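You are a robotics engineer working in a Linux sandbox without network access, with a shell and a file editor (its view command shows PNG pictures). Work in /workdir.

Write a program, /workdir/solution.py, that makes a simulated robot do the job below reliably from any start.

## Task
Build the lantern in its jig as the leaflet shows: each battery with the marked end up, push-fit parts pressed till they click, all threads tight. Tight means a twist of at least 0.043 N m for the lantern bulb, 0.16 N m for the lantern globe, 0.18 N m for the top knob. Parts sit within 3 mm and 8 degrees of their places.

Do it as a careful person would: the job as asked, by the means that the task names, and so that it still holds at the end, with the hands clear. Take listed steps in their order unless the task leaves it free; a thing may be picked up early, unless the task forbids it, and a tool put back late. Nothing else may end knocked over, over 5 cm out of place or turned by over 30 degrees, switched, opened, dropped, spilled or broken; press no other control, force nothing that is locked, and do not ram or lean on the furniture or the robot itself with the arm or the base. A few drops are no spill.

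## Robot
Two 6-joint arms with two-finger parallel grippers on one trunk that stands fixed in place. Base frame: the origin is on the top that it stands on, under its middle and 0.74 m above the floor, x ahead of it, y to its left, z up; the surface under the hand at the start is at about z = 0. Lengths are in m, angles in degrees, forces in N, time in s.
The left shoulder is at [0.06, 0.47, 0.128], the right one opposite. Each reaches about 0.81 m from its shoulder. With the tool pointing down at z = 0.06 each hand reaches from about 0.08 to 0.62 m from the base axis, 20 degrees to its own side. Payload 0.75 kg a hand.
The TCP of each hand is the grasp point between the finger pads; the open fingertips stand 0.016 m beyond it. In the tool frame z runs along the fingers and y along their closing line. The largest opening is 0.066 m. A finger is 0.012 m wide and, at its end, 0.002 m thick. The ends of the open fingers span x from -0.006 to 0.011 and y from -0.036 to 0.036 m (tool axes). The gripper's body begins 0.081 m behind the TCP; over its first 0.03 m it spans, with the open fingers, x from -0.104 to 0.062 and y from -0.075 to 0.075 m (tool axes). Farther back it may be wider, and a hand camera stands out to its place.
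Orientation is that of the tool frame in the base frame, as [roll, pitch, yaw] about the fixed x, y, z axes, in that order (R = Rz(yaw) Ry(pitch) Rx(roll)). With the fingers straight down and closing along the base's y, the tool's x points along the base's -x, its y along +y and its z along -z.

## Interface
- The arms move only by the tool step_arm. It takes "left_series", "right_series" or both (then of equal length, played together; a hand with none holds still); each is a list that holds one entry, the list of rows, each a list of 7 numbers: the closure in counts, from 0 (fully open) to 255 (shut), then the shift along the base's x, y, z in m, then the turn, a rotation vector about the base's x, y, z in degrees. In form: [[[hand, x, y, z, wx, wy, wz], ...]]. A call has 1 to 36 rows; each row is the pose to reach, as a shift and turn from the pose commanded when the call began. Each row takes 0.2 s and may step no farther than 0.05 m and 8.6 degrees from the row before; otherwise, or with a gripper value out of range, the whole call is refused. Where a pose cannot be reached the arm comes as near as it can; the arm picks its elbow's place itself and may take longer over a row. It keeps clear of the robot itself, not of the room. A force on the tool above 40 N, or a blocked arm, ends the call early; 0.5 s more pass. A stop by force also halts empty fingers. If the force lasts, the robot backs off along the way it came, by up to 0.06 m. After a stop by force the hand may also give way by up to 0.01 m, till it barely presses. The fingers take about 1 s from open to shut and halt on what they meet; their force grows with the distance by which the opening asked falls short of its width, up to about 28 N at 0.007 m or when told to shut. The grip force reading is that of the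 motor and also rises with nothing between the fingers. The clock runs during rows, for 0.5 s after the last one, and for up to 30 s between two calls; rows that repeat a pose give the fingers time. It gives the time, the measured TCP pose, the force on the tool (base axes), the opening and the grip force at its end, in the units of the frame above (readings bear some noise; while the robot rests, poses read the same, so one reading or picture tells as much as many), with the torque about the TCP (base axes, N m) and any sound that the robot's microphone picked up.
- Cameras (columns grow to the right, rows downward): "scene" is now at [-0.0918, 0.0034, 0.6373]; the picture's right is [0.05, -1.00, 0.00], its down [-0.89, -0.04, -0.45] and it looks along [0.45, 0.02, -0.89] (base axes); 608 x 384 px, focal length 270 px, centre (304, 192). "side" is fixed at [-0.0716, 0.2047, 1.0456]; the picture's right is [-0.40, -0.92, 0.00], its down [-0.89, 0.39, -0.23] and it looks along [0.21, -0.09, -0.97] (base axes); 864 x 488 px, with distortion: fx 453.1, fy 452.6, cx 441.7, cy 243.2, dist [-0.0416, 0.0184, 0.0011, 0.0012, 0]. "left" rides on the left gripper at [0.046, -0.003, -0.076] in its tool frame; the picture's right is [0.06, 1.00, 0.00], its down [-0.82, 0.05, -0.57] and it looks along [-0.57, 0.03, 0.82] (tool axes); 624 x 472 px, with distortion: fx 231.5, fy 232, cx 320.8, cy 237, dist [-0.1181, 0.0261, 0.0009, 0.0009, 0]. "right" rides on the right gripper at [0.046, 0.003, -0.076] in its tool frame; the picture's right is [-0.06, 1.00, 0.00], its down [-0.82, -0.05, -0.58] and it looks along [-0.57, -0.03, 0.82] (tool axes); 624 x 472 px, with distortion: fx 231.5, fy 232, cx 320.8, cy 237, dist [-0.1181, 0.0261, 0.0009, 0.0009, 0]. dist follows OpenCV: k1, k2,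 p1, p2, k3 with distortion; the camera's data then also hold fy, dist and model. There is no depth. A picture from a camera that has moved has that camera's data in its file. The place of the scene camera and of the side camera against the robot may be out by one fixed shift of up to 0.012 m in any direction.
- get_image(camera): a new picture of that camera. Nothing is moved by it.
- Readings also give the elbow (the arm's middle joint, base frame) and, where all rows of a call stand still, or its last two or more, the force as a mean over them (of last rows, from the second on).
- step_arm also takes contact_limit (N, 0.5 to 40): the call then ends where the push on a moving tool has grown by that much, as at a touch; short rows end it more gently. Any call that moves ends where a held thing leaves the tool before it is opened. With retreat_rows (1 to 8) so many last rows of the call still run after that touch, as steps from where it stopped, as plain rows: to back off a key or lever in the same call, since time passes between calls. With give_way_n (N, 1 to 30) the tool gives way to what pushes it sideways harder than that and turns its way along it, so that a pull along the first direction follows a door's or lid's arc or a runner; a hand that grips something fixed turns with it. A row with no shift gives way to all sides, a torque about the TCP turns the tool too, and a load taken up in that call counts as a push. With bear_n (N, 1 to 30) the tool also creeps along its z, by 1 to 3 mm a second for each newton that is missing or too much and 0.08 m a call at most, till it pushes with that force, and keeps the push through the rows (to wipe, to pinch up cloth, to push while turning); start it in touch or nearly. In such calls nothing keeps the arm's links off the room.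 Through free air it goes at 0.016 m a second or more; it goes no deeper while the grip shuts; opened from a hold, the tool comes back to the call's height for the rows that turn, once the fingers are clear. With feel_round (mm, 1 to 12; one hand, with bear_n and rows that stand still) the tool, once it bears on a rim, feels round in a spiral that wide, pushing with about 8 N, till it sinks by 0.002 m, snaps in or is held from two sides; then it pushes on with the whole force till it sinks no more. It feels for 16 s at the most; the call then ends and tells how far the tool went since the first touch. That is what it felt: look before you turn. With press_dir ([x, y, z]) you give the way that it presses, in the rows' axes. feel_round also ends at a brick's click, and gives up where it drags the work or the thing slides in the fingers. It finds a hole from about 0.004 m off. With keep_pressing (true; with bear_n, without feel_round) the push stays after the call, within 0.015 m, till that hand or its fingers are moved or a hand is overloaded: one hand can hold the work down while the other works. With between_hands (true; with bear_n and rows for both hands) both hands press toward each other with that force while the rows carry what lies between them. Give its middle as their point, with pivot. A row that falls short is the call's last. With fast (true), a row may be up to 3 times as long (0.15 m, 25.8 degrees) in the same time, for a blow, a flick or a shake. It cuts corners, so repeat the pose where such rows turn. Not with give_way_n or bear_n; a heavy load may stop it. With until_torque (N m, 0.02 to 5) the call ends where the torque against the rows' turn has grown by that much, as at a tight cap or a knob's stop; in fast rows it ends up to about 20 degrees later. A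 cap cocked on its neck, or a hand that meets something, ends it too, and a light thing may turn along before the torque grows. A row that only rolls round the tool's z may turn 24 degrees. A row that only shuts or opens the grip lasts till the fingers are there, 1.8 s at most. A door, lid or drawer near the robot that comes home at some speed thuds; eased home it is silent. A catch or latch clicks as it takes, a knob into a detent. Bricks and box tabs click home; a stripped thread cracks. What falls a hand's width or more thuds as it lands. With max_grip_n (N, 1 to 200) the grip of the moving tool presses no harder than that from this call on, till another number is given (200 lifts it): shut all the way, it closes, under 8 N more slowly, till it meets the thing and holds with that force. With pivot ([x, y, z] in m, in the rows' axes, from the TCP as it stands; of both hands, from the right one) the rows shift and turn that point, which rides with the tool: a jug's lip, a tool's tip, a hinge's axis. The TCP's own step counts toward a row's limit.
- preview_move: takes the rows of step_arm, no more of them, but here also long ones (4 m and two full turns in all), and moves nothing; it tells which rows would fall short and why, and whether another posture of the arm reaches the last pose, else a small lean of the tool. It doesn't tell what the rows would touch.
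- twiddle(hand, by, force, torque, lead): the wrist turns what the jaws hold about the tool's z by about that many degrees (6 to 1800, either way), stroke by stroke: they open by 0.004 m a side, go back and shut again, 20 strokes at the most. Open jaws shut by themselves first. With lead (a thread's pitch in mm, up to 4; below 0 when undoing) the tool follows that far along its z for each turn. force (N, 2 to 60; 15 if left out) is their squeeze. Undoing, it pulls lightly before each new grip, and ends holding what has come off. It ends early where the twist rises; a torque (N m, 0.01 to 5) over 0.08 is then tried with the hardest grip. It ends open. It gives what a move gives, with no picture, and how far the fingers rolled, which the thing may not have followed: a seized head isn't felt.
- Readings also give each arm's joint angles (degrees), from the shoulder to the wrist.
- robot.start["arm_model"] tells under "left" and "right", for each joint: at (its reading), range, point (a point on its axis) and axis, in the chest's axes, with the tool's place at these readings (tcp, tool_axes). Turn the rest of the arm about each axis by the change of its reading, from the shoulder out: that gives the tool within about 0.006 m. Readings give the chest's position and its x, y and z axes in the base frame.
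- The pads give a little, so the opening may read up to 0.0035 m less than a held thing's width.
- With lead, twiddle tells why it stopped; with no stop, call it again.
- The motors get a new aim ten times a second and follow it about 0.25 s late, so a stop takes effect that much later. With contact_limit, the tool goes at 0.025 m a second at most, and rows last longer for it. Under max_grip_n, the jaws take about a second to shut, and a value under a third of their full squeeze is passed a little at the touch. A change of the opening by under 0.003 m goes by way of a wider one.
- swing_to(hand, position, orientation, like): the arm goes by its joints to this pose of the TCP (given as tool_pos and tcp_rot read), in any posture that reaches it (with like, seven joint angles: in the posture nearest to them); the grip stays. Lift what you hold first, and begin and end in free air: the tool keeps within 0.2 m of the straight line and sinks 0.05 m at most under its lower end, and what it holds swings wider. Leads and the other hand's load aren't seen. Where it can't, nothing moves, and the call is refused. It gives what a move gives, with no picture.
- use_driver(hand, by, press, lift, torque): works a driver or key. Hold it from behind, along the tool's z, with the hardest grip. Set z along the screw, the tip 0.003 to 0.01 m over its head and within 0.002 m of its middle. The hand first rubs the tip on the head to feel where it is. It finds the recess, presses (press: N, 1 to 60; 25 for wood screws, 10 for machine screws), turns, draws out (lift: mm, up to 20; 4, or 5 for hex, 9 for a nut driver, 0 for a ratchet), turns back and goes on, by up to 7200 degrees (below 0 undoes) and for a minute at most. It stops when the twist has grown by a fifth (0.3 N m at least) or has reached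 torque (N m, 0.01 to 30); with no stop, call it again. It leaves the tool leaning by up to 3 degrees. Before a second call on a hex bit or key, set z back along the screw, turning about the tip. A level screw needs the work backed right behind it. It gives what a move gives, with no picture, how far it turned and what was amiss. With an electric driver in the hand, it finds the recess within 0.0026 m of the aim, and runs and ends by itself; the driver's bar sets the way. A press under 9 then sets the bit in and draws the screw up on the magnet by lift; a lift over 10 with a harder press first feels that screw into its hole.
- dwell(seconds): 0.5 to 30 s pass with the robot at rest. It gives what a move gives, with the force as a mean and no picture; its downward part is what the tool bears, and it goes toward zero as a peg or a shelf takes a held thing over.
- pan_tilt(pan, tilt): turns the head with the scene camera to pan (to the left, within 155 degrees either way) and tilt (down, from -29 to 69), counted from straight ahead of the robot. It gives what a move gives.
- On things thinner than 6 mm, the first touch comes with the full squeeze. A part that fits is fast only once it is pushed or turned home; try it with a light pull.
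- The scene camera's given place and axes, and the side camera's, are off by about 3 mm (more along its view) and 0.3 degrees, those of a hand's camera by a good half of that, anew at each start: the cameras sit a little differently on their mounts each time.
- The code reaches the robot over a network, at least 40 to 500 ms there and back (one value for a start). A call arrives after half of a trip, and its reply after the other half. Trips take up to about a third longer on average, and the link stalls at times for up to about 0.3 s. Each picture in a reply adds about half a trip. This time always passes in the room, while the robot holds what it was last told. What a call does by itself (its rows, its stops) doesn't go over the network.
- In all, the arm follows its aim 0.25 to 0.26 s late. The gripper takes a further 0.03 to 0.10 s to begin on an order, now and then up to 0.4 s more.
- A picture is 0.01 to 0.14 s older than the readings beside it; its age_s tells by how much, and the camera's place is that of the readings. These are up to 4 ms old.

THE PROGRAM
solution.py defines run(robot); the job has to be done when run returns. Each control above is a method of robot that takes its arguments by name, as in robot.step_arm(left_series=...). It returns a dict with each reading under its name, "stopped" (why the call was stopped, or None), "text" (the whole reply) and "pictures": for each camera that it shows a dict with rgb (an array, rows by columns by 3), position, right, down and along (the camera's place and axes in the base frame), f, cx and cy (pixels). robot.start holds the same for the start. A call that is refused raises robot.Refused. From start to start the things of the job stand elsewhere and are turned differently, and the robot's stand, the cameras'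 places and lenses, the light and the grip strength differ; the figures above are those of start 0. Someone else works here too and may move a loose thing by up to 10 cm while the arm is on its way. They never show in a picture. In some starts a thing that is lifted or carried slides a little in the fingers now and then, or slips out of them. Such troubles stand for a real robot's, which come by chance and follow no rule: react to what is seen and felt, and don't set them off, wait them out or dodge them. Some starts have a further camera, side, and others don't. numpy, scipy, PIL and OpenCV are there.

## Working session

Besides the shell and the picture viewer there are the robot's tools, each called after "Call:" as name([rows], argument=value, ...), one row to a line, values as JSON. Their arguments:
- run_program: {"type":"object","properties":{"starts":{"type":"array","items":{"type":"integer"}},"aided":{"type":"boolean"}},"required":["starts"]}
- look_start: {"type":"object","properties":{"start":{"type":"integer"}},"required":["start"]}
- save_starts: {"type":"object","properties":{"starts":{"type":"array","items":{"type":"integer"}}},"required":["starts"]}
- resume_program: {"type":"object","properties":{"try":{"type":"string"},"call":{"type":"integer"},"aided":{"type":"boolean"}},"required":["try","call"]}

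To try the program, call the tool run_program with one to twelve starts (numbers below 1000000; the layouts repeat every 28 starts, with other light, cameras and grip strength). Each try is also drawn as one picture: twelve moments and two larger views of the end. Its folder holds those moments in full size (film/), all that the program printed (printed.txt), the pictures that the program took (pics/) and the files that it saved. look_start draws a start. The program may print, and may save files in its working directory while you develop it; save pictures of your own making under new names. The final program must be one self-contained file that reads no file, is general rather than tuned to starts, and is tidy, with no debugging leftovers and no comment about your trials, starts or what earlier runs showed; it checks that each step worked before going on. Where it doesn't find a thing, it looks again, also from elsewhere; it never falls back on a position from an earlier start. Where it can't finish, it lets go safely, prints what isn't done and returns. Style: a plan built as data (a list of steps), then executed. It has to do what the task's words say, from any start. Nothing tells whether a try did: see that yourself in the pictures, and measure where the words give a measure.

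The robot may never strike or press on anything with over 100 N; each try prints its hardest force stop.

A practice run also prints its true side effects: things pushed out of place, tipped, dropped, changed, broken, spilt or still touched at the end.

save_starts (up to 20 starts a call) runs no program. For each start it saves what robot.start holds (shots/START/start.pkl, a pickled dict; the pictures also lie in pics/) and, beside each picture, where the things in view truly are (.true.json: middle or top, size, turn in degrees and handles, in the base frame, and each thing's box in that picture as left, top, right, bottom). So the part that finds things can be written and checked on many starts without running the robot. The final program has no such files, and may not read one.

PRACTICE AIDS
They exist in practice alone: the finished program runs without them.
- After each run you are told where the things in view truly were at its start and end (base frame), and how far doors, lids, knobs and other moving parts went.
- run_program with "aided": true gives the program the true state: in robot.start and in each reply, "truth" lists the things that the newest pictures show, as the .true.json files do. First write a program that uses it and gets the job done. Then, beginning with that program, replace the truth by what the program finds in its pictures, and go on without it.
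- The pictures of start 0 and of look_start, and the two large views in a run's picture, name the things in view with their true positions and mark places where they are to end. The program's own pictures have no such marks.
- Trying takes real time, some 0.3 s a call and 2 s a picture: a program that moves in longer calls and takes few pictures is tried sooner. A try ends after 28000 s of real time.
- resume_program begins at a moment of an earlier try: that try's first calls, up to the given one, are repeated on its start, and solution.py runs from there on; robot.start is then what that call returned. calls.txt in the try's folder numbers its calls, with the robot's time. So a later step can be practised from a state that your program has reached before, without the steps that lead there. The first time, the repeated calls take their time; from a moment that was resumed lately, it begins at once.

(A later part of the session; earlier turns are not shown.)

```bash
cd /workdir; cat src/g_room.py src/h_cell.py x/common.py x/work.py x/e3.py
```

```text
# ---------------------------------------------------------------- keeping clear

def hand_balls(width):
    """Balls (x, y, z, radius; tool frame) that cover the fingers, the gripper's body and its camera."""
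    half, balls = width / MM / 2, [(46, 0, -80, 16)]
    for side in (-1, 1):
        for z, radius, xs in ((13.5, 2.5, (-3, 2.5, 8)), (8, 3, (-3, 2.5, 8)), (1, 4.5, (-3, 2.5, 8)),
                              (-8, 6.5, (-2, 8)), (-19, 9, (-2, 9)), (-33, 12, (-2, 11)), (-50, 16, (0, 14)),
                              (-70, 20, (0, 14))):
            balls += [(x, side * (half + radius), z, radius) for x in xs]
    balls += [(x, y, -96, 16) for x in np.linspace(-89, 47, 8) for y in np.linspace(-60, 60, 7)]
    balls += [(x, y, -135, 36) for x in (-75, -25, 25) for y in (-42, 0, 42)]
    return np.array(balls) * MM


def arm_balls(link, postures, hand):
    """Centres (postures by balls by 3) and radii of balls that cover the hand and the arm's links."""
    elbow, wrist, tool, _ = link.chain(postures)
    on_hand = np.einsum('nij,mj->nmi', tool[:, :3, :3], hand[:, :3]) + tool[:, None, :3, 3]
    fore = wrist[:, None] + (elbow - wrist)[:, None] * np.linspace(0, 1, 9)[:, None]
    upper = elbow[:, None] + (link.shoulder - elbow)[:, None] * np.linspace(0.15, 0.6, 4)[:, None]
    radii = np.r_[hand[:, 3], np.linspace(0.04, 0.055, 9), np.full(4, 0.05)]
    return np.concatenate([on_hand, fore, upper], axis=1), radii


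def distance_to(body, points):
    """Signed distances of points from a body's prisms, holes left aside."""
    local = apply(inverse(body.where), points)
    best = np.full(local.shape[:-1], np.inf)
    for solid in body.solids:
        if solid.z1 - solid.z0 < 1 * MM:
            continue
        off = local[..., :2] - solid.outline.at
        if solid.outline.round:
            across = np.linalg.norm(off, axis=-1) - solid.outline.size
        else:
            off = np.abs(off) - solid.outline.size
            across = np.linalg.norm(np.maximum(off, 0), axis=-1) + np.minimum(off.max(axis=-1), 0)
        along = np.maximum(solid.z0 - local[..., 2], local[..., 2] - solid.z1)
        outside = np.hypot(np.maximum(across, 0), np.maximum(along, 0))
        best = np.minimum(best, outside + np.minimum(np.maximum(across, along), 0))
    return best


def bulk(body):
    """A ball (centre, radius) around a body."""
    z0, z1 = min(s.z0 for s in body.solids), max(s.z1 for s in body.solids)
    wide = max(np.linalg.norm(s.outline.at) + np.linalg.norm(s.outline.size) for s in body.solids)
    return apply(body.where, (0, 0, (z0 + z1) / 2)), np.hypot(wide, (z1 - z0) / 2)


def load_balls(body):
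    """Balls that cover a body, in the frame in which it is placed."""
    balls = []
    for solid in body.solids:
        half = np.r_[np.ones(2) * solid.outline.size, (solid.z1 - solid.z0) / 2]
        radius = np.clip(half.min(), 6 * MM, 17 * MM)
        spans = [np.linspace(-1, 1, int(np.ceil(h / radius * 1.2)) if h > radius else 1) * max(h - radius, 0) for h in half]
        grid = np.stack(np.meshgrid(*spans), -1).reshape(-1, 3) + np.r_[solid.outline.at, (solid.z0 + solid.z1) / 2]
        balls.append(np.c_[apply(body.where, grid), np.full(len(grid), radius)])
    return np.vstack(balls)


def clearance(centres, radii, bodies):
    """The least gap between some balls and some bodies."""
    least = np.inf
    for body in bodies:
        middle, size = bulk(body)
        near = np.linalg.norm(centres - middle, axis=-1) - radii < size + 0.04
        if near.any():
            least = min(least, (distance_to(body, centres[near]) - np.broadcast_to(radii, near.shape)[near]).min())
    return least


# ---------------------------------------------------------------- the robot at its table

class Trouble(Exception):
    """A step did not work out."""


class Thing(Body):
    """A part or a fixture, with what is known of its place."""

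    def __init__(self, kind, where):
        super().__init__(SHAPES[kind], where)
        self.kind, self.fitted = kind, False


class Cell:
    """Both arms, the cameras and the things on the table."""

    def __init__(self, robot):
        self.robot = robot
        self.left, self.right = Arm(robot, 'left'), Arm(robot, 'right')
        self.arms = [self.left, self.right]
        self.things = []
        self.fixtures = [Body([rod(52, 0, 75, 'black'), rod(30, 0, 500, 'black'),
                               rod(40, 250, 700, 'black', at=(-60, 0))], pose())]
        self.fixtures += [Body([rod(108, 0, 25, 'black'), rod(72, 0, 150, 'black')], upright(*arm.link.shoulder[:2]))
                          for arm in self.arms]

    def other(self, arm):
        return self.right if arm is self.left else self.left

    def loose(self):
        """The things that no hand holds."""
        return [t for t in self.things if all(t is not arm.held for arm in self.arms)]

    def balls(self, arm, postures, width=None, load=True):
        hand = hand_balls(arm.width if width is None else width)
        if arm.held and load:
            hand = np.vstack([hand, load_balls(Body(arm.held.solids, arm.in_hand))])
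        postures = np.atleast_2d(postures)
        return arm_balls(arm.link, postures + arm.offsets(postures[-1], arm.error), hand)

    def room(self, arm, postures, width=None, spare=(), load=True, table=True, partner=True):
        """The least gap that the arm leaves to anything in these postures."""
        centres, radii = self.balls(arm, postures, width, load)
        least = clearance(centres, radii, self.fixtures + [t for t in self.loose() if t not in spare])
        least = min(least, (centres[..., 2] - radii)[:, 0 if table else len(hand_balls(0)) - 65:].min())
        if partner:
            others, sizes = self.balls(self.other(arm), self.other(arm).q)
            reach = np.linalg.norm(centres[:, None, ::8] - others[0, ::8, None], axis=-1).min(axis=(1, 2)) < 0.25
            for these in centres[reach]:
                least = min(least, (cdist(these, others[0]) - radii[:, None] - sizes).min())
        return least

    def detours(self, arm, goal):
        """Lists of postures that lead to the goal by way of places higher up, shortest first."""
        def via(share, radius, height, aside):
            q = arm.q + share * (goal - arm.q)
            rot = about(Z, aside) @ arm.link.tool(q)[:3, :3]
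            wrist = arm.link.shoulder + about(Z, aside) @ spin(2, arm.link.sense * q[0]) @ (radius, 0, height)
            return arm.posture(pose(wrist + HAND * rot[:, 2], rot), q)

        ways = [[goal]]
        for radius, height in ((0.5, 0.32), (0.44, 0.39), (0.4, 0.33), (0.34, 0.42), (0.28, 0.34), (0.54, 0.25)):
            for aside in (0, -20, 20, -40, 40):
                first, middle, last = (via(share, radius, height, aside) for share in (0, 0.5, 1))
                ways += [[first, goal], [middle, goal], [last, goal], [first, last, goal]]
        ways = [way for way in ways if all(q is not None for q in way)]
        effort = np.array([1, 1, 1, 0.3, 0.5, 0.2])
        return sorted(ways, key=lambda way: np.linalg.norm(np.diff([arm.q] + way, axis=0) * effort, axis=1).sum()
                      + 0.1 * len(way))

    def travel(self, arm, goal, wanted=0.025):
        """Takes the arm to a posture on a way that keeps clear of everything."""
        wanted = min(wanted, 0.9 * self.room(arm, [arm.q, goal]))
        best, best_room = None, 0.0
        for way in self.detours(arm, goal):
            path = [np.linspace(a, b, int(np.abs(b - a)[:5].max() / 0.04 + abs(b - a)[5] / 0.2) + 2)
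                    for a, b in zip([arm.q] + way, way)]
            room = self.room(arm, np.vstack(path))
            if room > best_room:
                best, best_room = way, room
            if room >= wanted:
                break
        if best is None or best_room < 0.3 * wanted:
            raise Trouble(f'the {arm.name} arm finds no free way')
        stopped = arm.follow(best)
        if stopped:
            raise Trouble(f'the {arm.name} arm was stopped on its way: {stopped}')

    def look(self, arm):
        """A new picture from a hand's camera, placed by the arm's calibration."""
        view = View(self.robot.get_image(camera=arm.name)['pictures'][arm.name])
        exact = arm.link.joints(view.where @ inverse(arm.mount), arm.q)
        arm.q = view.q = arm.q if exact is None else exact
        view.arm, view.where = arm, arm.camera_at(arm.q)
        view.doubt = spread(0.5, 0.2)
        view.others = [Body(finger_shape(a.width), a.tool) for a in self.arms] + self.loose()
        view.others += [Body(a.held.solids, a.tool @ a.in_hand) for a in self.arms if a.held]
        return view


class Calibration:
    """Finds the arms' errors and the base's place from pictures of the base taken in many postures."""

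    def __init__(self, cell, base):
        self.cell, self.base, self.first_guess, self.records = cell, base, base.where, []
        arm = np.r_[np.radians([1, 1, 1, 3, 3, 3, 0.15]), np.full(3, 1.5 * MM), np.radians([0.2] * 3)]
        self.scale = np.r_[arm, arm, 15 * MM, 15 * MM, 0.7 * MM, np.radians([0.05, 0.05, 3])]
        self.expected = np.r_[cell.left.error, cell.right.error, np.zeros(6)]
        self.state, self.cov = self.expected.copy(), np.diag(self.scale ** 2)

    def predict(self, arm, q, state):
        """The base's pose in a hand camera's frame."""
        error = state[:13] if arm is self.cell.left else state[13:26]
        return inverse(arm.camera_at(q, error)) @ nudged(self.first_guess, state[26:])

    def slopes(self, arm, q):
        here = self.predict(arm, q, self.state)
        out = np.zeros((6, len(self.state)))
        for i in np.r_[np.arange(13) + 13 * (arm is self.cell.right), 26:32]:
            out[:, i] = gap(here, self.predict(arm, q, self.state + 1e-6 * np.eye(len(self.state))[i])) / 1e-6
        return here, out

    def add(self, view):
        """Takes in one picture; tells whether the base was recognised in it."""
        _, slopes = self.slopes(view.arm, view.q)
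        prior = slopes @ self.cov @ slopes.T + spread(0.3, 0.15)
        view.doubt, view.others = spread(0, 0), [b for b in view.others if not isinstance(b, Thing)]
        unsure = np.sqrt(np.trace(prior[:3, :3])) * view.focal[0] / np.linalg.norm(view.eye - self.base.where[:3, 3])
        start, _ = slid_to_match(view, self.base, min(8 + 3 * unsure, 60), level=False)
        fit = Fit(self.base, [view], prior, start, reaches=(9, 6, 4, 2.5, 2))
        if fit.count < 60 or fit.agreement < 0.55:
            return False
        lhs, rhs = fit.sightings[0].equations(fit.where)
        damping = np.linalg.inv(np.eye(6) + lhs @ spread(0.2, 0.08))
        self.records.append((view.arm, view.q, inverse(view.where) @ fit.where, damping @ lhs, damping @ rhs))
        self.solve()
        return True

    def solve(self):
        for _ in range(2):
            lhs, rhs = np.diag(self.scale ** -2), (self.state - self.expected) / self.scale ** 2
            self.misfits = []
            for arm, q, seen, h, g in self.records:
                here, slopes = self.slopes(arm, q)
                miss = gap(seen, here)
                self.misfits.append(np.sqrt(miss @ h @ miss / 6))
                weight = 1 if seen is self.records[-1][2] and not _ else 1 / (1 + (self.misfits[-1] / 4) ** 2)
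                lhs += weight * slopes.T @ h @ slopes
                rhs += weight * slopes.T @ (h @ miss + g)
            self.cov = np.linalg.inv(lhs)
            self.state -= self.cov @ rhs
        self.cell.left.error, self.cell.right.error = self.state[:13].copy(), self.state[13:26].copy()
        self.base.where = nudged(self.first_guess, self.state[26:])


import pickle, time
np.set_printoptions(precision=2, suppress=True, linewidth=200)
CAL = {'left': [(-.05,-.05,.16,0,0,0),(0,.2,.24,-45,45,25),(-.1,.05,.16,45,45,0),(.15,.2,.24,0,25,-25),(-.1,0,.16,90,45,0),(-.2,.15,.24,0,45,25),(0,.1,.16,0,45,0),(-.1,.2,.24,0,45,-25)],
 'right': [(-.05,-.1,.24,0,25,25),(-.1,-.1,.16,-45,45,0),(.1,-.25,.24,45,45,0),(-.05,-.2,.24,45,45,-25),(0,-.15,.24,-90,-25,25),(-.05,-.05,.16,0,45,0),(.1,-.25,.24,0,45,25),(-.15,-.2,.24,45,25,-25)]}
LOG = []
def keep(view, tag):
    LOG.append(dict(tag=tag, arm=view.arm.name, q=view.q, rgb=view.rgb.astype(np.uint8), focal=view.focal, centre=view.centre, dist=view.dist,
                    width=view.arm.width, where=view.where, qs={a.name: a.q for a in CELL.arms}, widths={a.name: a.width for a in CELL.arms}))
def dump(cell):
    pickle.dump(dict(log=LOG, sends=SENDS, start={k: v for k, v in cell.robot.start.items()}, errors={a.name: a.error for a in cell.arms}), open('log.pkl', 'wb'))
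def park(cell, arm):
    az = 10 * np.sign(arm.link.shoulder[1])
    cell.travel(arm, arm.posture(pose(arm.link.shoulder * [1, 1, 0] + about(Z, az) @ (0.3, 0, 0.25), tool_down(az))))
AT0 = [('battery', .2108, -.060), ('battery', .1038, .150), ('battery', .1768, .168), ('battery', .28516, .28903), ('disc', .0915, .2806), ('cone', .2384, -.1983),
       ('tube', .4181, .0304), ('gasket', .4153, .1704), ('hood', .3201, .4336, 55.9), ('washer', .2671, -.0076), ('cover', .3986, .2805), ('button', .265, -.1196),
       ('bulb', .3055, -.2765), ('globe', .1609, .0663), ('knob', .119, -.1057), ('rack', .3379, -.0938, 10.7), ('stand', .445, -.1286, 11.9), ('handle', .445, -.1286, 11.9, .004), ('base', .3024, .1156)]
def start0(robot):
    global CELL
    CELL = cell = Cell(robot)
    cell.things = [Thing(k, upright(*at)) for k, *at in AT0]
    rack = [t for t in cell.things if t.kind == 'rack'][0]
    cell.things += [Thing('bar', rack.where @ pose((0, y * MM, .006))) for _, y in BAR_HOLES]
    cell.fixtures.append(Body([slab((20, 270), 0, 300, 'white')], pose((0.505, 0.13, 0), about(Y, 15))))
    D = pickle.load(open('/workdir/runs/007_start0/log.pkl', 'rb'))
    for a in cell.arms: a.error = D['errors'][a.name]
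    return cell, [t for t in cell.things if t.kind == 'base'][0]
SENDS = []
def spy(arm, verbose=False):
    send = arm.send
    def wrapped(commands, **o):
        r = send(commands, **o)
        SENDS.append(dict(arm=arm.name, cmds=np.array(commands), q=arm.q.copy(), force=arm.force, o=o, width=arm.width, clock=arm.reply['clock'], moment=arm.reply[arm.name + '_moment']))
        extra = [l for l in arm.reply['text'].split('\n') if l and not l.startswith(('clock', 'left_', 'right_', 'chest', 'head', 'left joints', 'right joints'))]
        if extra or r: print('   >>', r, extra)
        return r
    arm.send = wrapped
def calibrate(cell, base):
    cal = Calibration(cell, base)
    for arm in cell.arms:
        park(cell, cell.other(arm))
        az = heading(base.where[:3, 3] - arm.link.shoulder)
        for dx, dy, z, yaw, lean, roll in CAL[arm.name]:
            for up in (0, 0.02, 0.04, 0.06, 0.08):
                q = arm.posture(pose(base.where[:3, 3] * [1, 1, 0] + (dx, dy, z + up), tool_down(az + yaw, lean, roll)))
                if q is not None and cell.room(arm, [q]) > 0.03: break
            else:
                print('skip', arm.name, dx, dy); continue
            t0 = time.process_time(); cell.travel(arm, q); t1 = time.process_time()
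            view = cell.look(arm); keep(view, 'cal')
            ok = cal.add(view)
            print(arm.name, up, ok, 'qerr', np.degrees(arm.q - q), 'err', np.degrees(arm.error[:7]), arm.error[7:10] / MM, base.where[:3, 3] / MM, np.round(cal.misfits, 1)[-3:], 'cpu %.1f %.1f' % (t1 - t0, time.process_time() - t1))
    return cal

class Proxy:
    """counts calls, prints remarks"""
    def __init__(s, robot, n=0): s.robot, s.n, s.start, s.Refused, s.clock = robot, n, robot.start, robot.Refused, 0
    def __getattr__(s, name):
        def call(**kw):
            r = getattr(s.robot, name)(**kw); s.n += 1; s.clock = r.get('clock', s.clock)
            if name != 'get_image':
                extra = [l for l in r['text'].split('\n') if l and not l.startswith(('clock', 'left_', 'right_', 'chest', 'head', 'left joints', 'right joints'))]
                if extra: print('   >>', s.n, ' | '.join(extra)[:420])
            return r
        return call
def save_state(cell, name):
    st = dict(n=cell.robot.n, start=cell.robot.start, things=[{k: v for k, v in t.__dict__.items() if k != 'solids'} for t in cell.things],
              arms=[{**{k: v for k, v in a.__dict__.items() if k not in ('robot', 'link', 'held', 'send')}, 'held': cell.things.index(a.held) if a.held else None} for a in cell.arms])
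    pickle.dump(st, open('state_%s.pkl' % name, 'wb')); print('== state', name, 'call', cell.robot.n, 'clock', cell.robot.clock)
def load_state(robot, run, name):
    global CELL
    import glob
    st = pickle.load(open(glob.glob('/workdir/runs/%s*/state_%s.pkl' % (run, name))[0], 'rb'))
    p = Proxy(robot, st['n']); p.start = st['start']; CELL = cell = Cell(p)
    for d in st['things']:
        t = Thing(d['kind'], d['where']); t.__dict__.update(d); cell.things.append(t)
    for a, d in zip(cell.arms, st['arms']):
        a.__dict__.update(d); a.held = None if d['held'] is None else cell.things[d['held']]
    cell.fixtures.append(Body([slab((20, 270), 0, 300, 'white')], pose((0.505, 0.13, 0), about(Y, 15))))
    return cell
def say(arm, goal, tag=''):
    print('%-10s miss %s rot %s F %s w %.1f' % (tag, arm.miss(goal) / MM, np.degrees(arm.tool[:3, :3] @ gap(arm.tool, goal)[3:]), arm.force, arm.width / MM))

from collections import namedtuple
Part = namedtuple('Part', 'tips width top period yaws entry clear')
PARTS = {
    'battery': Part(39, 32.8, 61.4, 0, [0], 36, 36), 'disc': Part(4.5, 24, 15, 0, [0], 11.5, 12),
    'cover': Part(56.5, 52.8, 89.3, 360, range(0, 360, 15), 9, 50), 'cone': Part(7, 45, 27, 0, [0], 35, 35),
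    'button': Part(3, 17.6, 15, 0, [0], 9, 15), 'bulb': Part(19, 17, 36.3, 0, [0], 12, 12),
    'tube': Part(28, 29, 48, 0, [0], 8.2, 36), 'gasket': Part(1.5, 60.2, 8, 0, [0], 14.5, 78),
    'globe': Part(70, 59.6, 123.3, 0, [0], 7, 70), 'bar': Part(82, 12, 103.5, 0, [0], 9.6, 12),
    'hood': Part(7.8, 38, 18, 180, [90], 36, 36), 'washer': Part(1.5, 26, 8, 0, [0], 18, 18),
    'knob': Part(4, 30, 20, 0, [0], 10, 10), 'handle': Part(58, 12.8, 75.5, 180, [90, -90], 9, 12)}
PAD = np.array([3, 0, 10]) * MM

def hold_of(kind, yaw, lean):
    rot = tool_down(yaw, lean)
    height = PARTS[kind].tips + 6 * np.cos(np.radians(lean)) + 6.5 * abs(np.sin(np.radians(lean)))
    return inverse(pose(Z * height * MM - rot @ PAD, rot))

def best_tool(cell, arm, thing, where, hold, opening, heights=(0, 5, 15, 40)):
    best = (-np.inf, None, None)
    for angle in range(0, 360, PARTS[thing.kind].period or 15):
        at = where @ pose(rot=about(Z, angle)); tool = at @ inverse(hold)
        qs = [arm.posture(shifted(tool, Z * h * MM), margin=0.06) for h in heights]
        if any(q is None for q in qs): continue
        gaps = np.array([cell.room(arm, [q], opening, spare=[thing], load=False, partner=False) for q in qs]) / MM
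        if gaps.min() < 0.3: continue
        score = np.minimum(gaps / (8 + np.array(heights) / 3), 1).sum() - 0.15 * abs(qs[0][5]) ** 2 / 3 - 0.3 * (qs[0][4] < 0.4)
        if score > best[0]: best = (score, tool, at)
    return best

def plan(cell, arm, thing, seat, leans=(0, 15, 30, 45, 60)):
    opening = min(PARTS[thing.kind].width + 12, 66) * MM
    options = []
    for lean in leans:
        for yaw in PARTS[thing.kind].yaws:
            hold = hold_of(thing.kind, yaw, lean)
            a = best_tool(cell, arm, thing, thing.where, hold, opening)
            if a[1] is None: continue
            b = best_tool(cell, arm, thing, seat, hold, min(PARTS[thing.kind].width + 5, 66) * MM)
            if b[1] is not None: options.append((min(a[0], b[0]) + 0.1 * (a[0] + b[0]) - lean / 40, lean, hold, a, b))
        if options and max(o[0] for o in options) > 2.5: break
    if not options: return None
    o = max(options, key=lambda o: o[0]); print('plan', thing.kind, arm.name, 'lean', o[1], 'scores %.2f %.2f' % (o[3][0], o[4][0]))
    return o[2], o[3][2], o[4][2]

def in_hand(cell, arm, prior=None, tag=''):
    v = cell.look(arm); keep(v, 'hand ' + arm.held.kind); v.doubt = spread(0, 0); before = arm.in_hand
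    f = Fit(Body(arm.held.solids, arm.tool @ arm.in_hand), [v], spread(np.array([1.5, 1.5, 1]), 1.5) if prior is None else prior); arm.in_hand = inverse(arm.tool) @ f.where
    print('  in hand', tag, (arm.in_hand[:3, 3] - before[:3, 3]) / MM, np.degrees(before[:3, :3] @ f.step[3:]), 'agree %.2f' % f.agreement, f.count, 'sd', (np.sqrt(np.diag(f.cov)) * np.r_[[1e3] * 3, [57] * 3]))
    return v

def pick(cell, arm, thing, hold, at):
    part = PARTS[thing.kind]; thing.where = at
    opening = min(part.width + 12, 66) * MM
    above = (part.top - part.tips + 25) * MM
    if arm.width < .06: arm.grip(FULL_OPENING)
    cell.travel(arm, arm.posture(shifted(at @ inverse(hold), Z * above)))
    v = cell.look(arm); keep(v, 'over ' + thing.kind)
    f = Fit(thing, [v], spread(np.array([3, 3, .4]), np.array([.01, .01, 3 if part.period else .01])) if thing.kind not in ('bar', 'handle') else spread(np.array([2, 2, .4]), 1.5)); thing.where = f.where
    print('  over', f.step[:3] / MM, 'agree %.2f' % f.agreement, f.count)
    grasp = thing.where @ inverse(hold)
    arm.closure = 255 * (1 - opening / FULL_OPENING)
    n = cell.robot.n
    arm.settle(shifted(grasp, Z * (above - 20 * MM)), across=1.0 * MM, height=3 * MM)
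    if above > .04: arm.straight(shifted(grasp, Z * 4 * MM))
    arm.settle(grasp, across=1.0 * MM, height=0.8 * MM); say(arm, grasp, ' at %d' % (cell.robot.n - n))
    arm.grip(0); say(arm, grasp, ' grip')
    arm.held, arm.in_hand = thing, inverse(arm.tool) @ thing.where
    arm.in_hand[1, 3] -= apply(arm.in_hand, (0, 0, (part.tips + 6) * MM))[1]
    arm.straight(shifted(arm.tool, Z * (.035 if thing.kind not in ('bar', 'handle') else .04)))
    in_hand(cell, arm, tag='lifted')

def goal_for(arm, seat, h):
    part = PARTS[arm.held.kind]
    if not part.period:
        now = arm.in_hand; rot = seat[:3, :3] @ arm.hold0[:3, :3].T
        rot = swing((rot @ now[:3, :3])[:, 2], seat[:3, 2]) @ rot
        return pose(seat[:3, 3] + Z * h * MM - rot @ now[:3, 3], rot)
    return shifted(seat, Z * h * MM) @ inverse(arm.in_hand)

def height(arm, seat): return (inverse(seat) @ arm.tool @ arm.in_hand)[:3, 3] / MM

def bring(cell, arm, seat, entry, clear):
    cell.travel(arm, arm.posture(goal_for(arm, seat, clear + 18)))
    n = cell.robot.n
    arm.settle(goal_for(arm, seat, clear + 8), arm.in_hand[:3, 3], across=1.5 * MM, height=3 * MM)
    if clear > entry + 5: arm.straight(goal_for(arm, seat, entry + 8))
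    in_hand(cell, arm, tag='above')
    ok = arm.settle(goal_for(arm, seat, entry + 2.5), arm.in_hand[:3, 3]); print('  aligned', ok, cell.robot.n - n, height(arm, seat))

def lower(cell, arm, seat, hs):
    for h in hs:
        arm.straight(goal_for(arm, seat, h), free=False); print('   to', h, height(arm, seat), 'F', arm.force)

def release(cell, arm, seat, up):
    thing = arm.held; part = PARTS[thing.kind]
    arm.grip(min(part.width + 5, 66) * MM); arm.held = None; thing.where = seat
    arm.straight(shifted(arm.tool, Z * up * MM), free=False)
    arm.grip(FULL_OPENING)
    v = cell.look(arm); keep(v, 'after ' + thing.kind)
    f = Fit(thing, [v], spread(np.array([1, 1, 3]), 2)); print('  after', f.step[:3] / MM, np.degrees(f.step[3:]), 'agree %.2f' % f.agreement, f.count)

def move(cell, arm, thing, seat, leans=(0, 15, 30, 45, 60)):
    park(cell, cell.other(arm))
    hold, at, seat = plan(cell, arm, thing, seat, leans); arm.hold0 = hold
    pick(cell, arm, thing, hold, at)
    return seat
def get(cell, kind, i=0): return [t for t in cell.things if t.kind == kind][i]

def run(robot):
    cell, base = start0(Proxy(robot))
    L, R = cell.arms
    try:
        for i, (x, y) in zip((3, 2, 1), ((-23, 23), (23, -23), (23, 23))):
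            t = get(cell, 'battery', i); seat = move(cell, L, t, base.where @ pose((x * MM, y * MM, 9.9 * MM)))
            bring(cell, L, seat, 36, 36)
            if i == 3: lower(cell, L, seat, (31, 15, 2, -2))
            else:
                t0 = cell.robot.clock; L.bear(8, feel_round=3); print('  bear', height(L, seat), L.force, cell.robot.clock - t0)
            release(cell, L, seat, 45)
        save_state(cell, 'bat')
        t = get(cell, 'disc'); seat = move(cell, L, t, base.where @ pose((0, 0, 71.3 * MM)))
        bring(cell, L, seat, 11.5, 12); L.bear(8, feel_round=3); print('  bear', height(L, seat), L.force); release(cell, L, seat, 35)
        save_state(cell, 'disc')
        t = get(cell, 'cover'); seat = move(cell, L, t, base.where @ pose((0, 0, 37.4 * MM)))
        bring(cell, L, seat, 9, 50); save_state(cell, 'cover_over')
        lower(cell, L, seat, (7, 4, 1, -1, -3, -5, -7))
        release(cell, L, seat, 55)
        save_state(cell, 'cover')
    finally:
        dump(cell)
```

```bash
cd /workdir; cat smoke.py geo0.py; ls runs; ls shots/0 shots/0/pics; ls v | head -80
```

```text
"""kinematic stand-in: echoes commands, blank pictures"""
import sys,runpy,pickle,os,io,contextlib,time,numpy as np
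from scipy.spatial.transform import Rotation as Ro
G=runpy.run_path('/workdir/solution.py')
class Mock:
    class Refused(Exception): pass
    def __init__(s):
        s.start=pickle.load(open('/workdir/runs/007_start0/log.pkl','rb'))['start']; s.r={k:v for k,v in s.start.items() if k not in('pictures',)}; s.n=0
        s.arm={h:G['Arm'](s,h) for h in('left','right')}
    def T(s,h): return G['pose'](s.r[h+'_tool_pos'],Ro.from_euler('xyz',s.r[h+'_tcp_rot'],degrees=True).as_matrix())
    def step_arm(s,**k):
        s.n+=1
        for h in('left','right'):
            if h+'_series' in k:
                rows=np.array(k[h+'_series'][0]); d=np.diff(np.vstack([np.zeros(7),rows]),axis=0); R=Ro.from_rotvec(np.vstack([np.zeros(3),rows[:,4:]]),degrees=True)
                assert len(rows)<=36 and np.linalg.norm(d[:,1:4],axis=1).max()<=.05 and np.degrees((R[1:]*R[:-1].inv()).magnitude()).max()<=8.6
                t=s.T(h); t=G['pose'](t[:3,3]+rows[-1,1:4],R[-1].as_matrix()@t[:3,:3]); q=s.arm[h].link.joints(t,np.radians(np.delete(s.r[h+'_joint angles'],2)))
                s.r={**s.r,h+'_tool_pos':t[:3,3],h+'_tcp_rot':Ro.from_matrix(t[:3,:3]).as_euler('xyz',degrees=True),h+'_joint angles':np.insert(np.degrees(q),2,0),h+'_grip_width':.066*(1-rows[-1,0]/255)}
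        return {**s.r,'text':'','stopped':None}
    def get_image(s,camera):
        p=dict(s.start['pictures'][camera]); p['rgb']=p['rgb']*0
        if camera in s.arm:
            w=s.T(camera)@s.arm[camera].mount; p.update(position=w[:3,3],right=w[:3,0],down=w[:3,1],along=w[:3,2])
        return {'pictures':{camera:p},'text':'','stopped':None}
    def __getattr__(s,n): return lambda **k:{**s.r,'text':'','stopped':None}
m=Mock()
if len(sys.argv)>2:
    import glob
    st=pickle.load(open(glob.glob('/workdir/runs/%s*/state_%s.pkl'%tuple(sys.argv[1:3]))[0],'rb')); m.r={**m.r,**max((a['reply'] for a in st['arms']),key=lambda r:r['clock'])}
os.makedirs('/tmp/smoke',exist_ok=True); os.chdir('/tmp/smoke'); out=io.StringIO(); t=time.time()
try:
    with contextlib.redirect_stdout(out): G['run'](m)
finally: print('\n'.join(l for l in out.getvalue().split('\n') if l.startswith(('plan','skip','!')))); print('calls',m.n,'time %.0f'%(time.time()-t))
import sys,pickle,copy,time
import glob
for f in sorted(glob.glob('/workdir/src/[a-y]_*.py')): exec(compile(open(f).read(),f,'exec'))
np.set_printoptions(precision=2,suppress=True,linewidth=200)
def tool_pose(r,h): return pose(r[h+'_tool_pos'],Rotation.from_euler('xyz',r[h+'_tcp_rot'],degrees=True).as_matrix())
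def fingers(w):
    out=[]
    for s in (-1,1):
        h=w*500
        out.append(Hull([(x,s*(h+y),z) for x,y,z in [(-6.5,-.3,16.5),(11.5,-.3,16.5),(-6.5,3,16.5),(11.5,3,16.5),(-22,-.3,-45),(17,-.3,-45),(-22,26,-45),(17,26,-45)]],'finger'))
    return out
def draw(view,items,scale=3,box=None,flip=True):
    im=np.ascontiguousarray(cv2.resize(view.rgb.astype(np.uint8)[...,::-1],None,fx=scale,fy=scale,interpolation=cv2.INTER_CUBIC))
    for px,col in items:
        for u,v in px: cv2.circle(im,(int(((u+.5)*scale-.5)*16),int(((v+.5)*scale-.5)*16)),20,col,-1,cv2.LINE_AA,4)
    if box is not None:
        b=(np.array(box)*scale).astype(int); im=cv2.getRectSubPix(im,(int(b[2]-b[0]),int(b[3]-b[1])),(float(b[0]+b[2])/2,float(b[1]+b[3])/2))
    return im[::-1,::-1] if flip else im
def sheet(ims,cols,name='v/a.png'):
    h=max(i.shape[0] for i in ims); w=max(i.shape[1] for i in ims)
    ims=[np.pad(i,((0,h-i.shape[0]),(0,w-i.shape[1]),(0,0))) for i in ims]
    while len(ims)%cols: ims.append(ims[0]*0)
    cv2.imwrite('/workdir/'+name,np.vstack([np.hstack(ims[i:i+cols]) for i in range(0,len(ims),cols)]))
from scipy.optimize import least_squares
def fit_one(view,body,others=(),reaches=(8,5,3,2),shift=30,prior=(0.02,0.1)):
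    """move the body only (6 dof)"""
    b0=body.where.copy()
    if shift:
        e=Edges(view,body,others); s,sc=e.best_shift(shift)
        c=apply(body.where,e.points.mean(0)); px=view.project(c); d=np.linalg.norm(c-view.eye)
        Rr=swing(view.rays(px),view.rays(px+s))
        body.where=pose(view.eye)@pose(rot=Rr)@pose(-view.eye)@body.where
    b0=body.where.copy()
    for reach in reaches:
        e=Edges(view,body,others); off,w=e.search(reach); tgt=e.pixels+off[:,None]*e.normals
        def f(x):
            T=nudged(b0,x); return np.r_[w*((view.project(apply(T,e.points))-tgt)*e.normals).sum(1),x[:3]/prior[0],x[3:]/prior[1]]
        s=least_squares(f,gap(b0,body.where),loss='cauchy',f_scale=reach/5,x_scale=[1e-3]*3+[1e-2]*3)
        body.where=nudged(b0,s.x)
    return e,tgt,w,s.fun[:-6]
def geofit(fn,P,free,views,poses,others,reaches=(5,3,2,2),fixrot=None,verbose=True):
    """fn(P)->solids ; poses per view are free"""
    P=dict(P)
    for reach in reaches:
        H=np.zeros((len(free)+6*len(views),)*2); obs=[]
        for k,v in enumerate(views):
            b=Body(fn(P),poses[k]); full=b.edges(v.eye)[0]
            e=Edges(v,b,others[k]); off,w=e.search(reach); tgt=e.pixels+off[:,None]*e.normals
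            idx=[np.argmin(((full-p)**2).sum(1)) for p in e.points]
            dP=[]
            for n in free:
                Q=dict(P); Q[n]+=0.01; dP.append((Body(fn(Q),poses[k]).edges(v.eye)[0][idx]-e.points)/0.01)
            obs.append((e,tgt,w,np.array(dP)))
        x=np.zeros(len(H))
        for it in range(6):
            H[:]=0; g=np.zeros(len(H)); allr=[]
            for k,(v,(e,tgt,w,dP)) in enumerate(zip(views,obs)):
                ii=np.r_[np.arange(len(free)),len(free)+6*k+np.arange(6)]
                def f(y): return ((v.project(apply(nudged(poses[k],y[-6:]),e.points+np.tensordot(y[:-6],dP,1)))-tgt)*e.normals).sum(1)
                y=x[ii]; r=f(y); J=np.array([(f(y+1e-6*np.eye(len(y))[j])-r)/1e-6 for j in range(len(y))]).T
                ww=w/(1+(r/(0.25*reach))**2); H[np.ix_(ii,ii)]+=J.T@(J*ww[:,None]); g[ii]+=J.T@(ww*r); allr.append(r[w>0.5])
            lam=np.r_[np.full(len(free),0.05),np.tile([1/0.01**2]*3+[fixrot or 1/0.1**2]*3,len(views))]
            x-=np.linalg.solve(H+np.diag(lam),g+lam*x)
        for j,n in enumerate(free): P[n]+=x[j]
        for k in range(len(views)): poses[k]=nudged(poses[k],x[len(free)+6*k:][:6])
    sd=np.sqrt(np.diag(np.linalg.inv(H+np.diag(lam))))*0.4
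    if verbose: print(' '.join('%s=%.2f(%.2f)'%(n,P[n],sd[j]) for j,n in enumerate(free)),' med res %.2f'%np.median(abs(np.concatenate(allr))))
    return P
def show(view,body,others=(),reach=2,scale=3,pad=12,size=None):
    e=Edges(view,body,others); off,w=e.search(reach)
    box=np.r_[e.pixels.min(0)-pad,e.pixels.max(0)+pad]
    if size: scale=size/(box[2:]-box[:2]).max()
    good=(w>0.5)&(abs(off)<0.8)
    return draw(view,[(e.pixels[good],(255,0,255)),(e.pixels[~good],(0,0,255))],scale,box)
def load_views(run,tag=None):
    L,M,st=pickle.load(open(f'/workdir/runs/{run}/log.pkl','rb')); out=[]
    for t,c,r,p in L:
        if tag and t!=tag: continue
        v=View(p['pictures'][c]); v.cam=c; v.r=r; v.tag=t
        if c in('left','right'):
            v.tool=tool_pose(r,c); v.others=[Body(fingers(r[c+'_grip_width']),v.tool)]
        else: v.others=[]
        out.append(v)
    return out,st

class FakeRobot:
    def __init__(s,start): s.start=start
def mkview(d):
    v=View(dict(rgb=d['rgb'],f=d['focal'][0],fy=d['focal'][1],cx=d['centre'][0]+.5,cy=d['centre'][1]+.5,dist=d['dist'],right=X,down=Y,along=Z,position=[0,0,0]))
    v.where=d['where']; v.tag=d['tag']; v.d=d
    return v
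def load_log(run,tag=None):
    D=pickle.load(open(glob.glob(f'/workdir/runs/{run}*/log.pkl')[0],'rb')); cell=Cell(FakeRobot(D['start']))
    for a in cell.arms: a.error=D['errors'][a.name]
    out=[]
    for d in D['log']:
        if tag and d['tag']!=tag: continue
        v=mkview(d)
        if d['arm'] in ('left','right'):
            v.arm=getattr(cell,d['arm']); v.q=d['q']; v.where=v.arm.camera_at(v.q); v.tool=v.arm.tool_at(v.q)
            v.tools={a.name:a.tool_at(d['qs'][a.name]) for a in cell.arms}
            v.others=[Body(finger_shape(d['widths'][n]),t) for n,t in v.tools.items()]
        else: v.others=[]
        v.doubt=spread(.5,.2); out.append(v)
    return out,cell,D
def crop_at(v,p,half,size=450,items=()):
    c=v.project(np.array(p)); r=half*v.focal[0]/np.linalg.norm(np.array(p)-v.eye)
    return cv2.resize(draw(v,items,size/2/r,np.r_[c-r,c+r]),(size,size))
def geofit2(fn,P,free,views,where,reaches=(8,5,3,2,2),loose=(5,5,2,.01,.01,5),doubt=(.4,.12),others=(),prior=2.0,quiet=False):
    """shared pose + per-view doubt + geometry"""
    P=dict(P); P0=dict(P); nf=len(free); N=nf+6+6*len(views); x=np.zeros(N)
    S=np.zeros((N,N)); S[:nf,:nf]=np.eye(nf)/prior**2; S[nf:nf+6,nf:nf+6]=np.linalg.inv(spread(np.array(loose[:3]),np.array(loose[3:])))
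    for k,v in enumerate(views):
        i=nf+6+6*k; S[i:i+6,i:i+6]=np.linalg.inv(carried(spread(*doubt),inverse(v.where)@where)+spread(.03,.03))
    for reach in reaches:
        P={**P0,**{n:P0[n]+x[j] for j,n in enumerate(free)}}; xs=x[:nf].copy(); obs=[]
        for k,v in enumerate(views):
            T=nudged(where,x[nf:nf+6]+x[nf+6+6*k:][:6]); b=Body(fn(P),T); full=b.edges(v.eye)[0]
            e=Edges(v,b,list(v.others)+list(others))
            if not len(e): obs.append(None); continue
            off,w=e.search(reach); tgt=e.pixels+off[:,None]*e.normals; idx=cdist(e.points,full).argmin(1); dP=[]
            for n in free:
                Q=dict(P); Q[n]+=0.001; f2=Body(fn(Q),T).edges(v.eye)[0]
                dP.append((f2[idx]-e.points)/0.001 if len(f2)==len(full) else 0*e.points)
            obs.append((e,tgt,w*e.trust,np.array(dP).reshape(nf,len(e),3)))
        for it in range(4):
            H=S.copy(); g=S@x; allr=[]
            for k,v in enumerate(views):
                if obs[k] is None: continue
                e,tgt,w,dP=obs[k]; ii=np.r_[np.arange(nf+6),nf+6+6*k+np.arange(6)]
                def f(y): return ((v.project(apply(nudged(where,y[nf:nf+6]+y[-6:]),e.points+np.tensordot(y[:nf]-xs,dP,1)))-tgt)*e.normals).sum(1)
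                y=x[ii]; r=f(y); J=np.array([(f(y+1e-6*np.eye(len(y))[j])-r)/1e-6 for j in range(len(y))]).T
                ww=w/(1+(r/(0.25*reach))**2)/.5**2; H[np.ix_(ii,ii)]+=J.T@(J*ww[:,None]); g[ii]+=J.T@(ww*r); allr.append(r[w>0.3])
            x-=np.linalg.solve(H,g)
    P={**P0,**{n:P0[n]+x[j] for j,n in enumerate(free)}}; sd=np.sqrt(np.diag(np.linalg.inv(H)))
    W=nudged(where,x[nf:nf+6]); poses=[nudged(where,x[nf:nf+6]+x[nf+6+6*k:][:6]) for k in range(len(views))]
    if not quiet:
        print(' '.join('%s=%.2f(%.2f)'%(n,P[n],sd[j]) for j,n in enumerate(free)),' med res %.2f'%np.median(abs(np.concatenate(allr))))
        print('   at',W[:3,3]/MM,'sd z %.2f'%(sd[nf+2]/MM),'yaw %.1f'%heading(W[:3,0]),'view shifts',np.array([np.linalg.norm(x[nf+6+6*k:][:3])/MM for k in range(len(views))]))
    return P,W,poses
def shown(views,solids,poses,size=450,others=()):
    return [cv2.resize(np.pad(im,((0,max(im.shape[:2])-im.shape[0]),(0,max(im.shape[:2])-im.shape[1]),(0,0))),(size,size)) for im in
            (show(v,Body(solids,T),list(v.others)+list(others),size=size) for v,T in zip(views,poses))]
def uncrop(v,p,half,size,px):
    c=v.project(np.array(p)); r=half*v.focal[0]/np.linalg.norm(np.array(p)-v.eye)
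    return c-(np.array(px,float)%size-size/2)*2*r/size
def triang(views,pixels):
    A=np.zeros((3,3)); b=np.zeros(3); R=[]
    for v,p in zip(views,pixels):
        d=v.rays(np.array(p)); M=np.eye(3)-np.outer(d,d); A+=M; b+=M@v.eye; R.append(M)
    x=np.linalg.solve(A,b); return x,np.array([np.linalg.norm(M@(x-v.eye)) for M,v in zip(R,views)])
002_start1
004_start0
005_start0
006_start0
006_start28
007_start0
008_start0
009_start0
009_start1
009_start2
010_start0
011_start0
shots/0:
pics
start.pkl

shots/0/pics:
000_left.json
000_left.png
000_left.true.json
000_right.json
000_right.png
000_right.true.json
000_scene.json
000_scene.png
000_scene.true.json
000_side.json
000_side.png
000_side.true.json
a.png
b.png
base.pkl
k_006_start0.pkl
k_006_start28.pkl
lay0.png
lay1.png
lay2.png
lay3.png
lay4.png
lay5.png
lay6.png
```

View /workdir/start0/pics/000_scene.png

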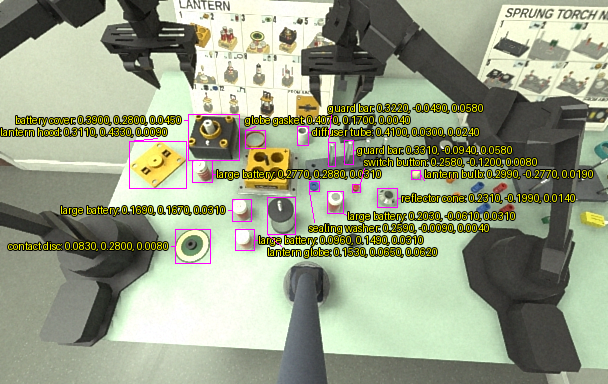

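```bash
cd /workdir; ls runs/011_start0 runs/011_start0/film runs/011_start0/pics; cat runs/011_start0/printed.txt | cut -c1-260 | head -70; cat shots/0/pics/000_scene.true.json | head -c 1500
```

```text
runs/011_start0:
calls.txt
film
film.png
log.pkl
pics
printed.txt
solution.py

runs/011_start0/film:
00_0s.png
01_6s.png
02_11s.png
03_16s.png
04_22s.png
05_28s.png
06_33s.png
07_39s.png
08_45s.png
09_59s.png
10_65s.png
11_70s.png

runs/011_start0/pics:
000_left.json
000_left.png
000_right.json
000_right.png
000_scene.json
000_scene.png
000_side.json
000_side.png
004_left.json
004_left.png
014_left.json
014_left.png
018_left.json
018_left.png
033_left.json
033_left.png
037_left.json
037_left.png
045_left.json
045_left.png
049_left.json
049_left.png
058_left.json
058_left.png
plan battery left lean 0 scores 4.00 3.18
  over [-0.16  0.21 -0.22] agree 0.85 80
 at 6      miss [ 0.21 -0.24  0.06] rot [-0.   -0.23 -0.1 ] F [-4.   3.7 -0.8] w 45.0
 grip      miss [-0.2  -0.45  0.06] rot [-0.01 -0.22 -0.1 ] F [ 0.4 -1.2  2.5] w 31.6
  in hand lifted [-1.08 -0.86  0.04] [ 0.18 -0.2   0.  ] agree 0.97 64 sd [0.13 0.11 0.2  0.16 0.19 1.49]
  in hand above [0.37 0.01 0.02] [-0.06  0.4  -0.  ] agree 0.81 65 sd [0.2  0.13 0.2  0.18 0.26 1.49]
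  aligned True 7 [-0.19  0.26 38.76]
   to 31 [ 0.14 -0.47 31.46] F [ 1.2 -1.5  1.2]
   to 15 [-0.24  0.17 15.03] F [ 0.8 -1.6  1.6]
   to 2 [-0.43  0.16  2.42] F [ 0.9 -2.   1.7]
   to -2 [-0.06  0.17 -0.59] F [ 1.  -1.4 12.7]
  after [0.32 0.26 0.16] [ 0.09 -0.89 -0.  ] agree 0.96 52
plan battery left lean 0 scores 4.00 3.18
  over [-0.46  1.02 -0.01] agree 0.01 80
 at 4      miss [-0.01 -0.02 -0.14] rot [ 0.15  0.17 -0.11] F [ 0.3 -2.   2.4] w 44.6
 grip      miss [ 0.18 -0.32 -0.12] rot [ 0.06  0.12 -0.11] F [-0.8  2.  -1.7] w 0.0
  in hand lifted [-0.  0.  0.] [0. 0. 0.] agree 0.00 50 sd [1.5  1.5  1.   1.49 1.49 1.49]
  in hand above [-0.05  0.21 -0.19] [-0.34  3.24  0.01] agree 0.21 47 sd [0.3  0.2  0.88 0.6  0.44 1.49]
  aligned True 4 [ 0.15 -0.21 37.73]
  bear [  4.3   -1.24 -22.77] [ 1.06 -1.64  2.19] 12.5
  after [-0.48  0.66 -0.17] [-2.43 -1.76 -0.  ] agree 0.08 25
plan battery left lean 0 scores 4.00 2.84
Traceback (most recent call last):
  File "solution.py", line 1198, in run
    t = get(cell, 'battery', i); seat = move(cell, L, t, base.where @ pose((x * MM, y * MM, 9.9 * MM)))
                                        ~~~~^^^^^^^^^^^^^^^^^^^^^^^^^^^^^^^^^^^^^^^^^^^^^^^^^^^^^^^^^^^
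  File "solution.py", line 1189, in move
    pick(cell, arm, thing, hold, at)
    ~~~~^^^^^^^^^^^^^^^^^^^^^^^^^^^^
  File "solution.py", line 1140, in pick
    cell.travel(arm, arm.posture(shifted(at @ inverse(hold), Z * above)))
    ~~~~~~~~~~~^^^^^^^^^^^^^^^^^^^^^^^^^^^^^^^^^^^^^^^^^^^^^^^^^^^^^^^^^^
  File "solution.py", line 931, in travel
    raise Trouble(f'the {arm.name} arm finds no free way')
<run_path>.Trouble: the left arm finds no free way
{"time_s": 0.0, "things": [{"name": "large battery", "centre": [0.203, -0.061, 0.031], "size": [0.033, 0.033, 0.061], "yaw": 83.0, "tilt": 0, "foot_top_z": [0.0, 0.061], "box": [327, 191, 343, 213]}, {"name": "large battery", "centre": [0.096, 0.149, 0.031], "size": [0.033, 0.033, 0.061], "yaw": 46.0, "tilt": 0, "foot_top_z": [0.0, 0.061], "box": [235, 229, 254, 250]}, {"name": "large battery", "centre": [0.169, 0.167, 0.031], "size": [0.033, 0.033, 0.061], "yaw": 113.0, "tilt": 0, "foot_top_z": [0.0, 0.061], "box": [232, 199, 251, 221]}, {"name": "large battery", "centre": [0.277, 0.288, 0.031], "size": [0.033, 0.033, 0.061], "yaw": -63.0, "tilt": 0, "foot_top_z": [0.0, 0.061], "box": [192, 160, 212, 182]}, {"name": "contact disc", "centre": [0.083, 0.28, 0.008], "size": [0.084, 0.084, 0.015], "yaw": 47.0, "tilt": 0, "foot_top_z": [0.0, 0.015], "box": [175, 229, 210, 263]}, {"name": "reflector cone", "centre": [0.231, -0.199, 0.014], "size": [0.045, 0.045, 0.027], "yaw": 151.0, "tilt": 0, "foot_top_z": [0.0, 0.027], "box": [377, 188, 397, 207]}, {"name": "diffuser tube", "centre": [0.41, 0.03, 0.024], "size": [0.029, 0.029, 0.048], "yaw": -138.0, "tilt": 0, "foot_top_z": [0.0, 0.048], "box": [297, 126, 308, 145]}, {"name": "globe gasket", "centre": [0.407, 0.17, 0.004], "size": [0.06, 0.06, 0.008], "yaw": 115.0, "tilt": 0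, "foot_top_z": [0.0, 0.008], "box": [245, 130, 265, 148]}, {"name": "lantern hood", "centre": [0.311, 0.433, 0.009], "size": [0.112, 0.112, 0.018], "yaw": 
```

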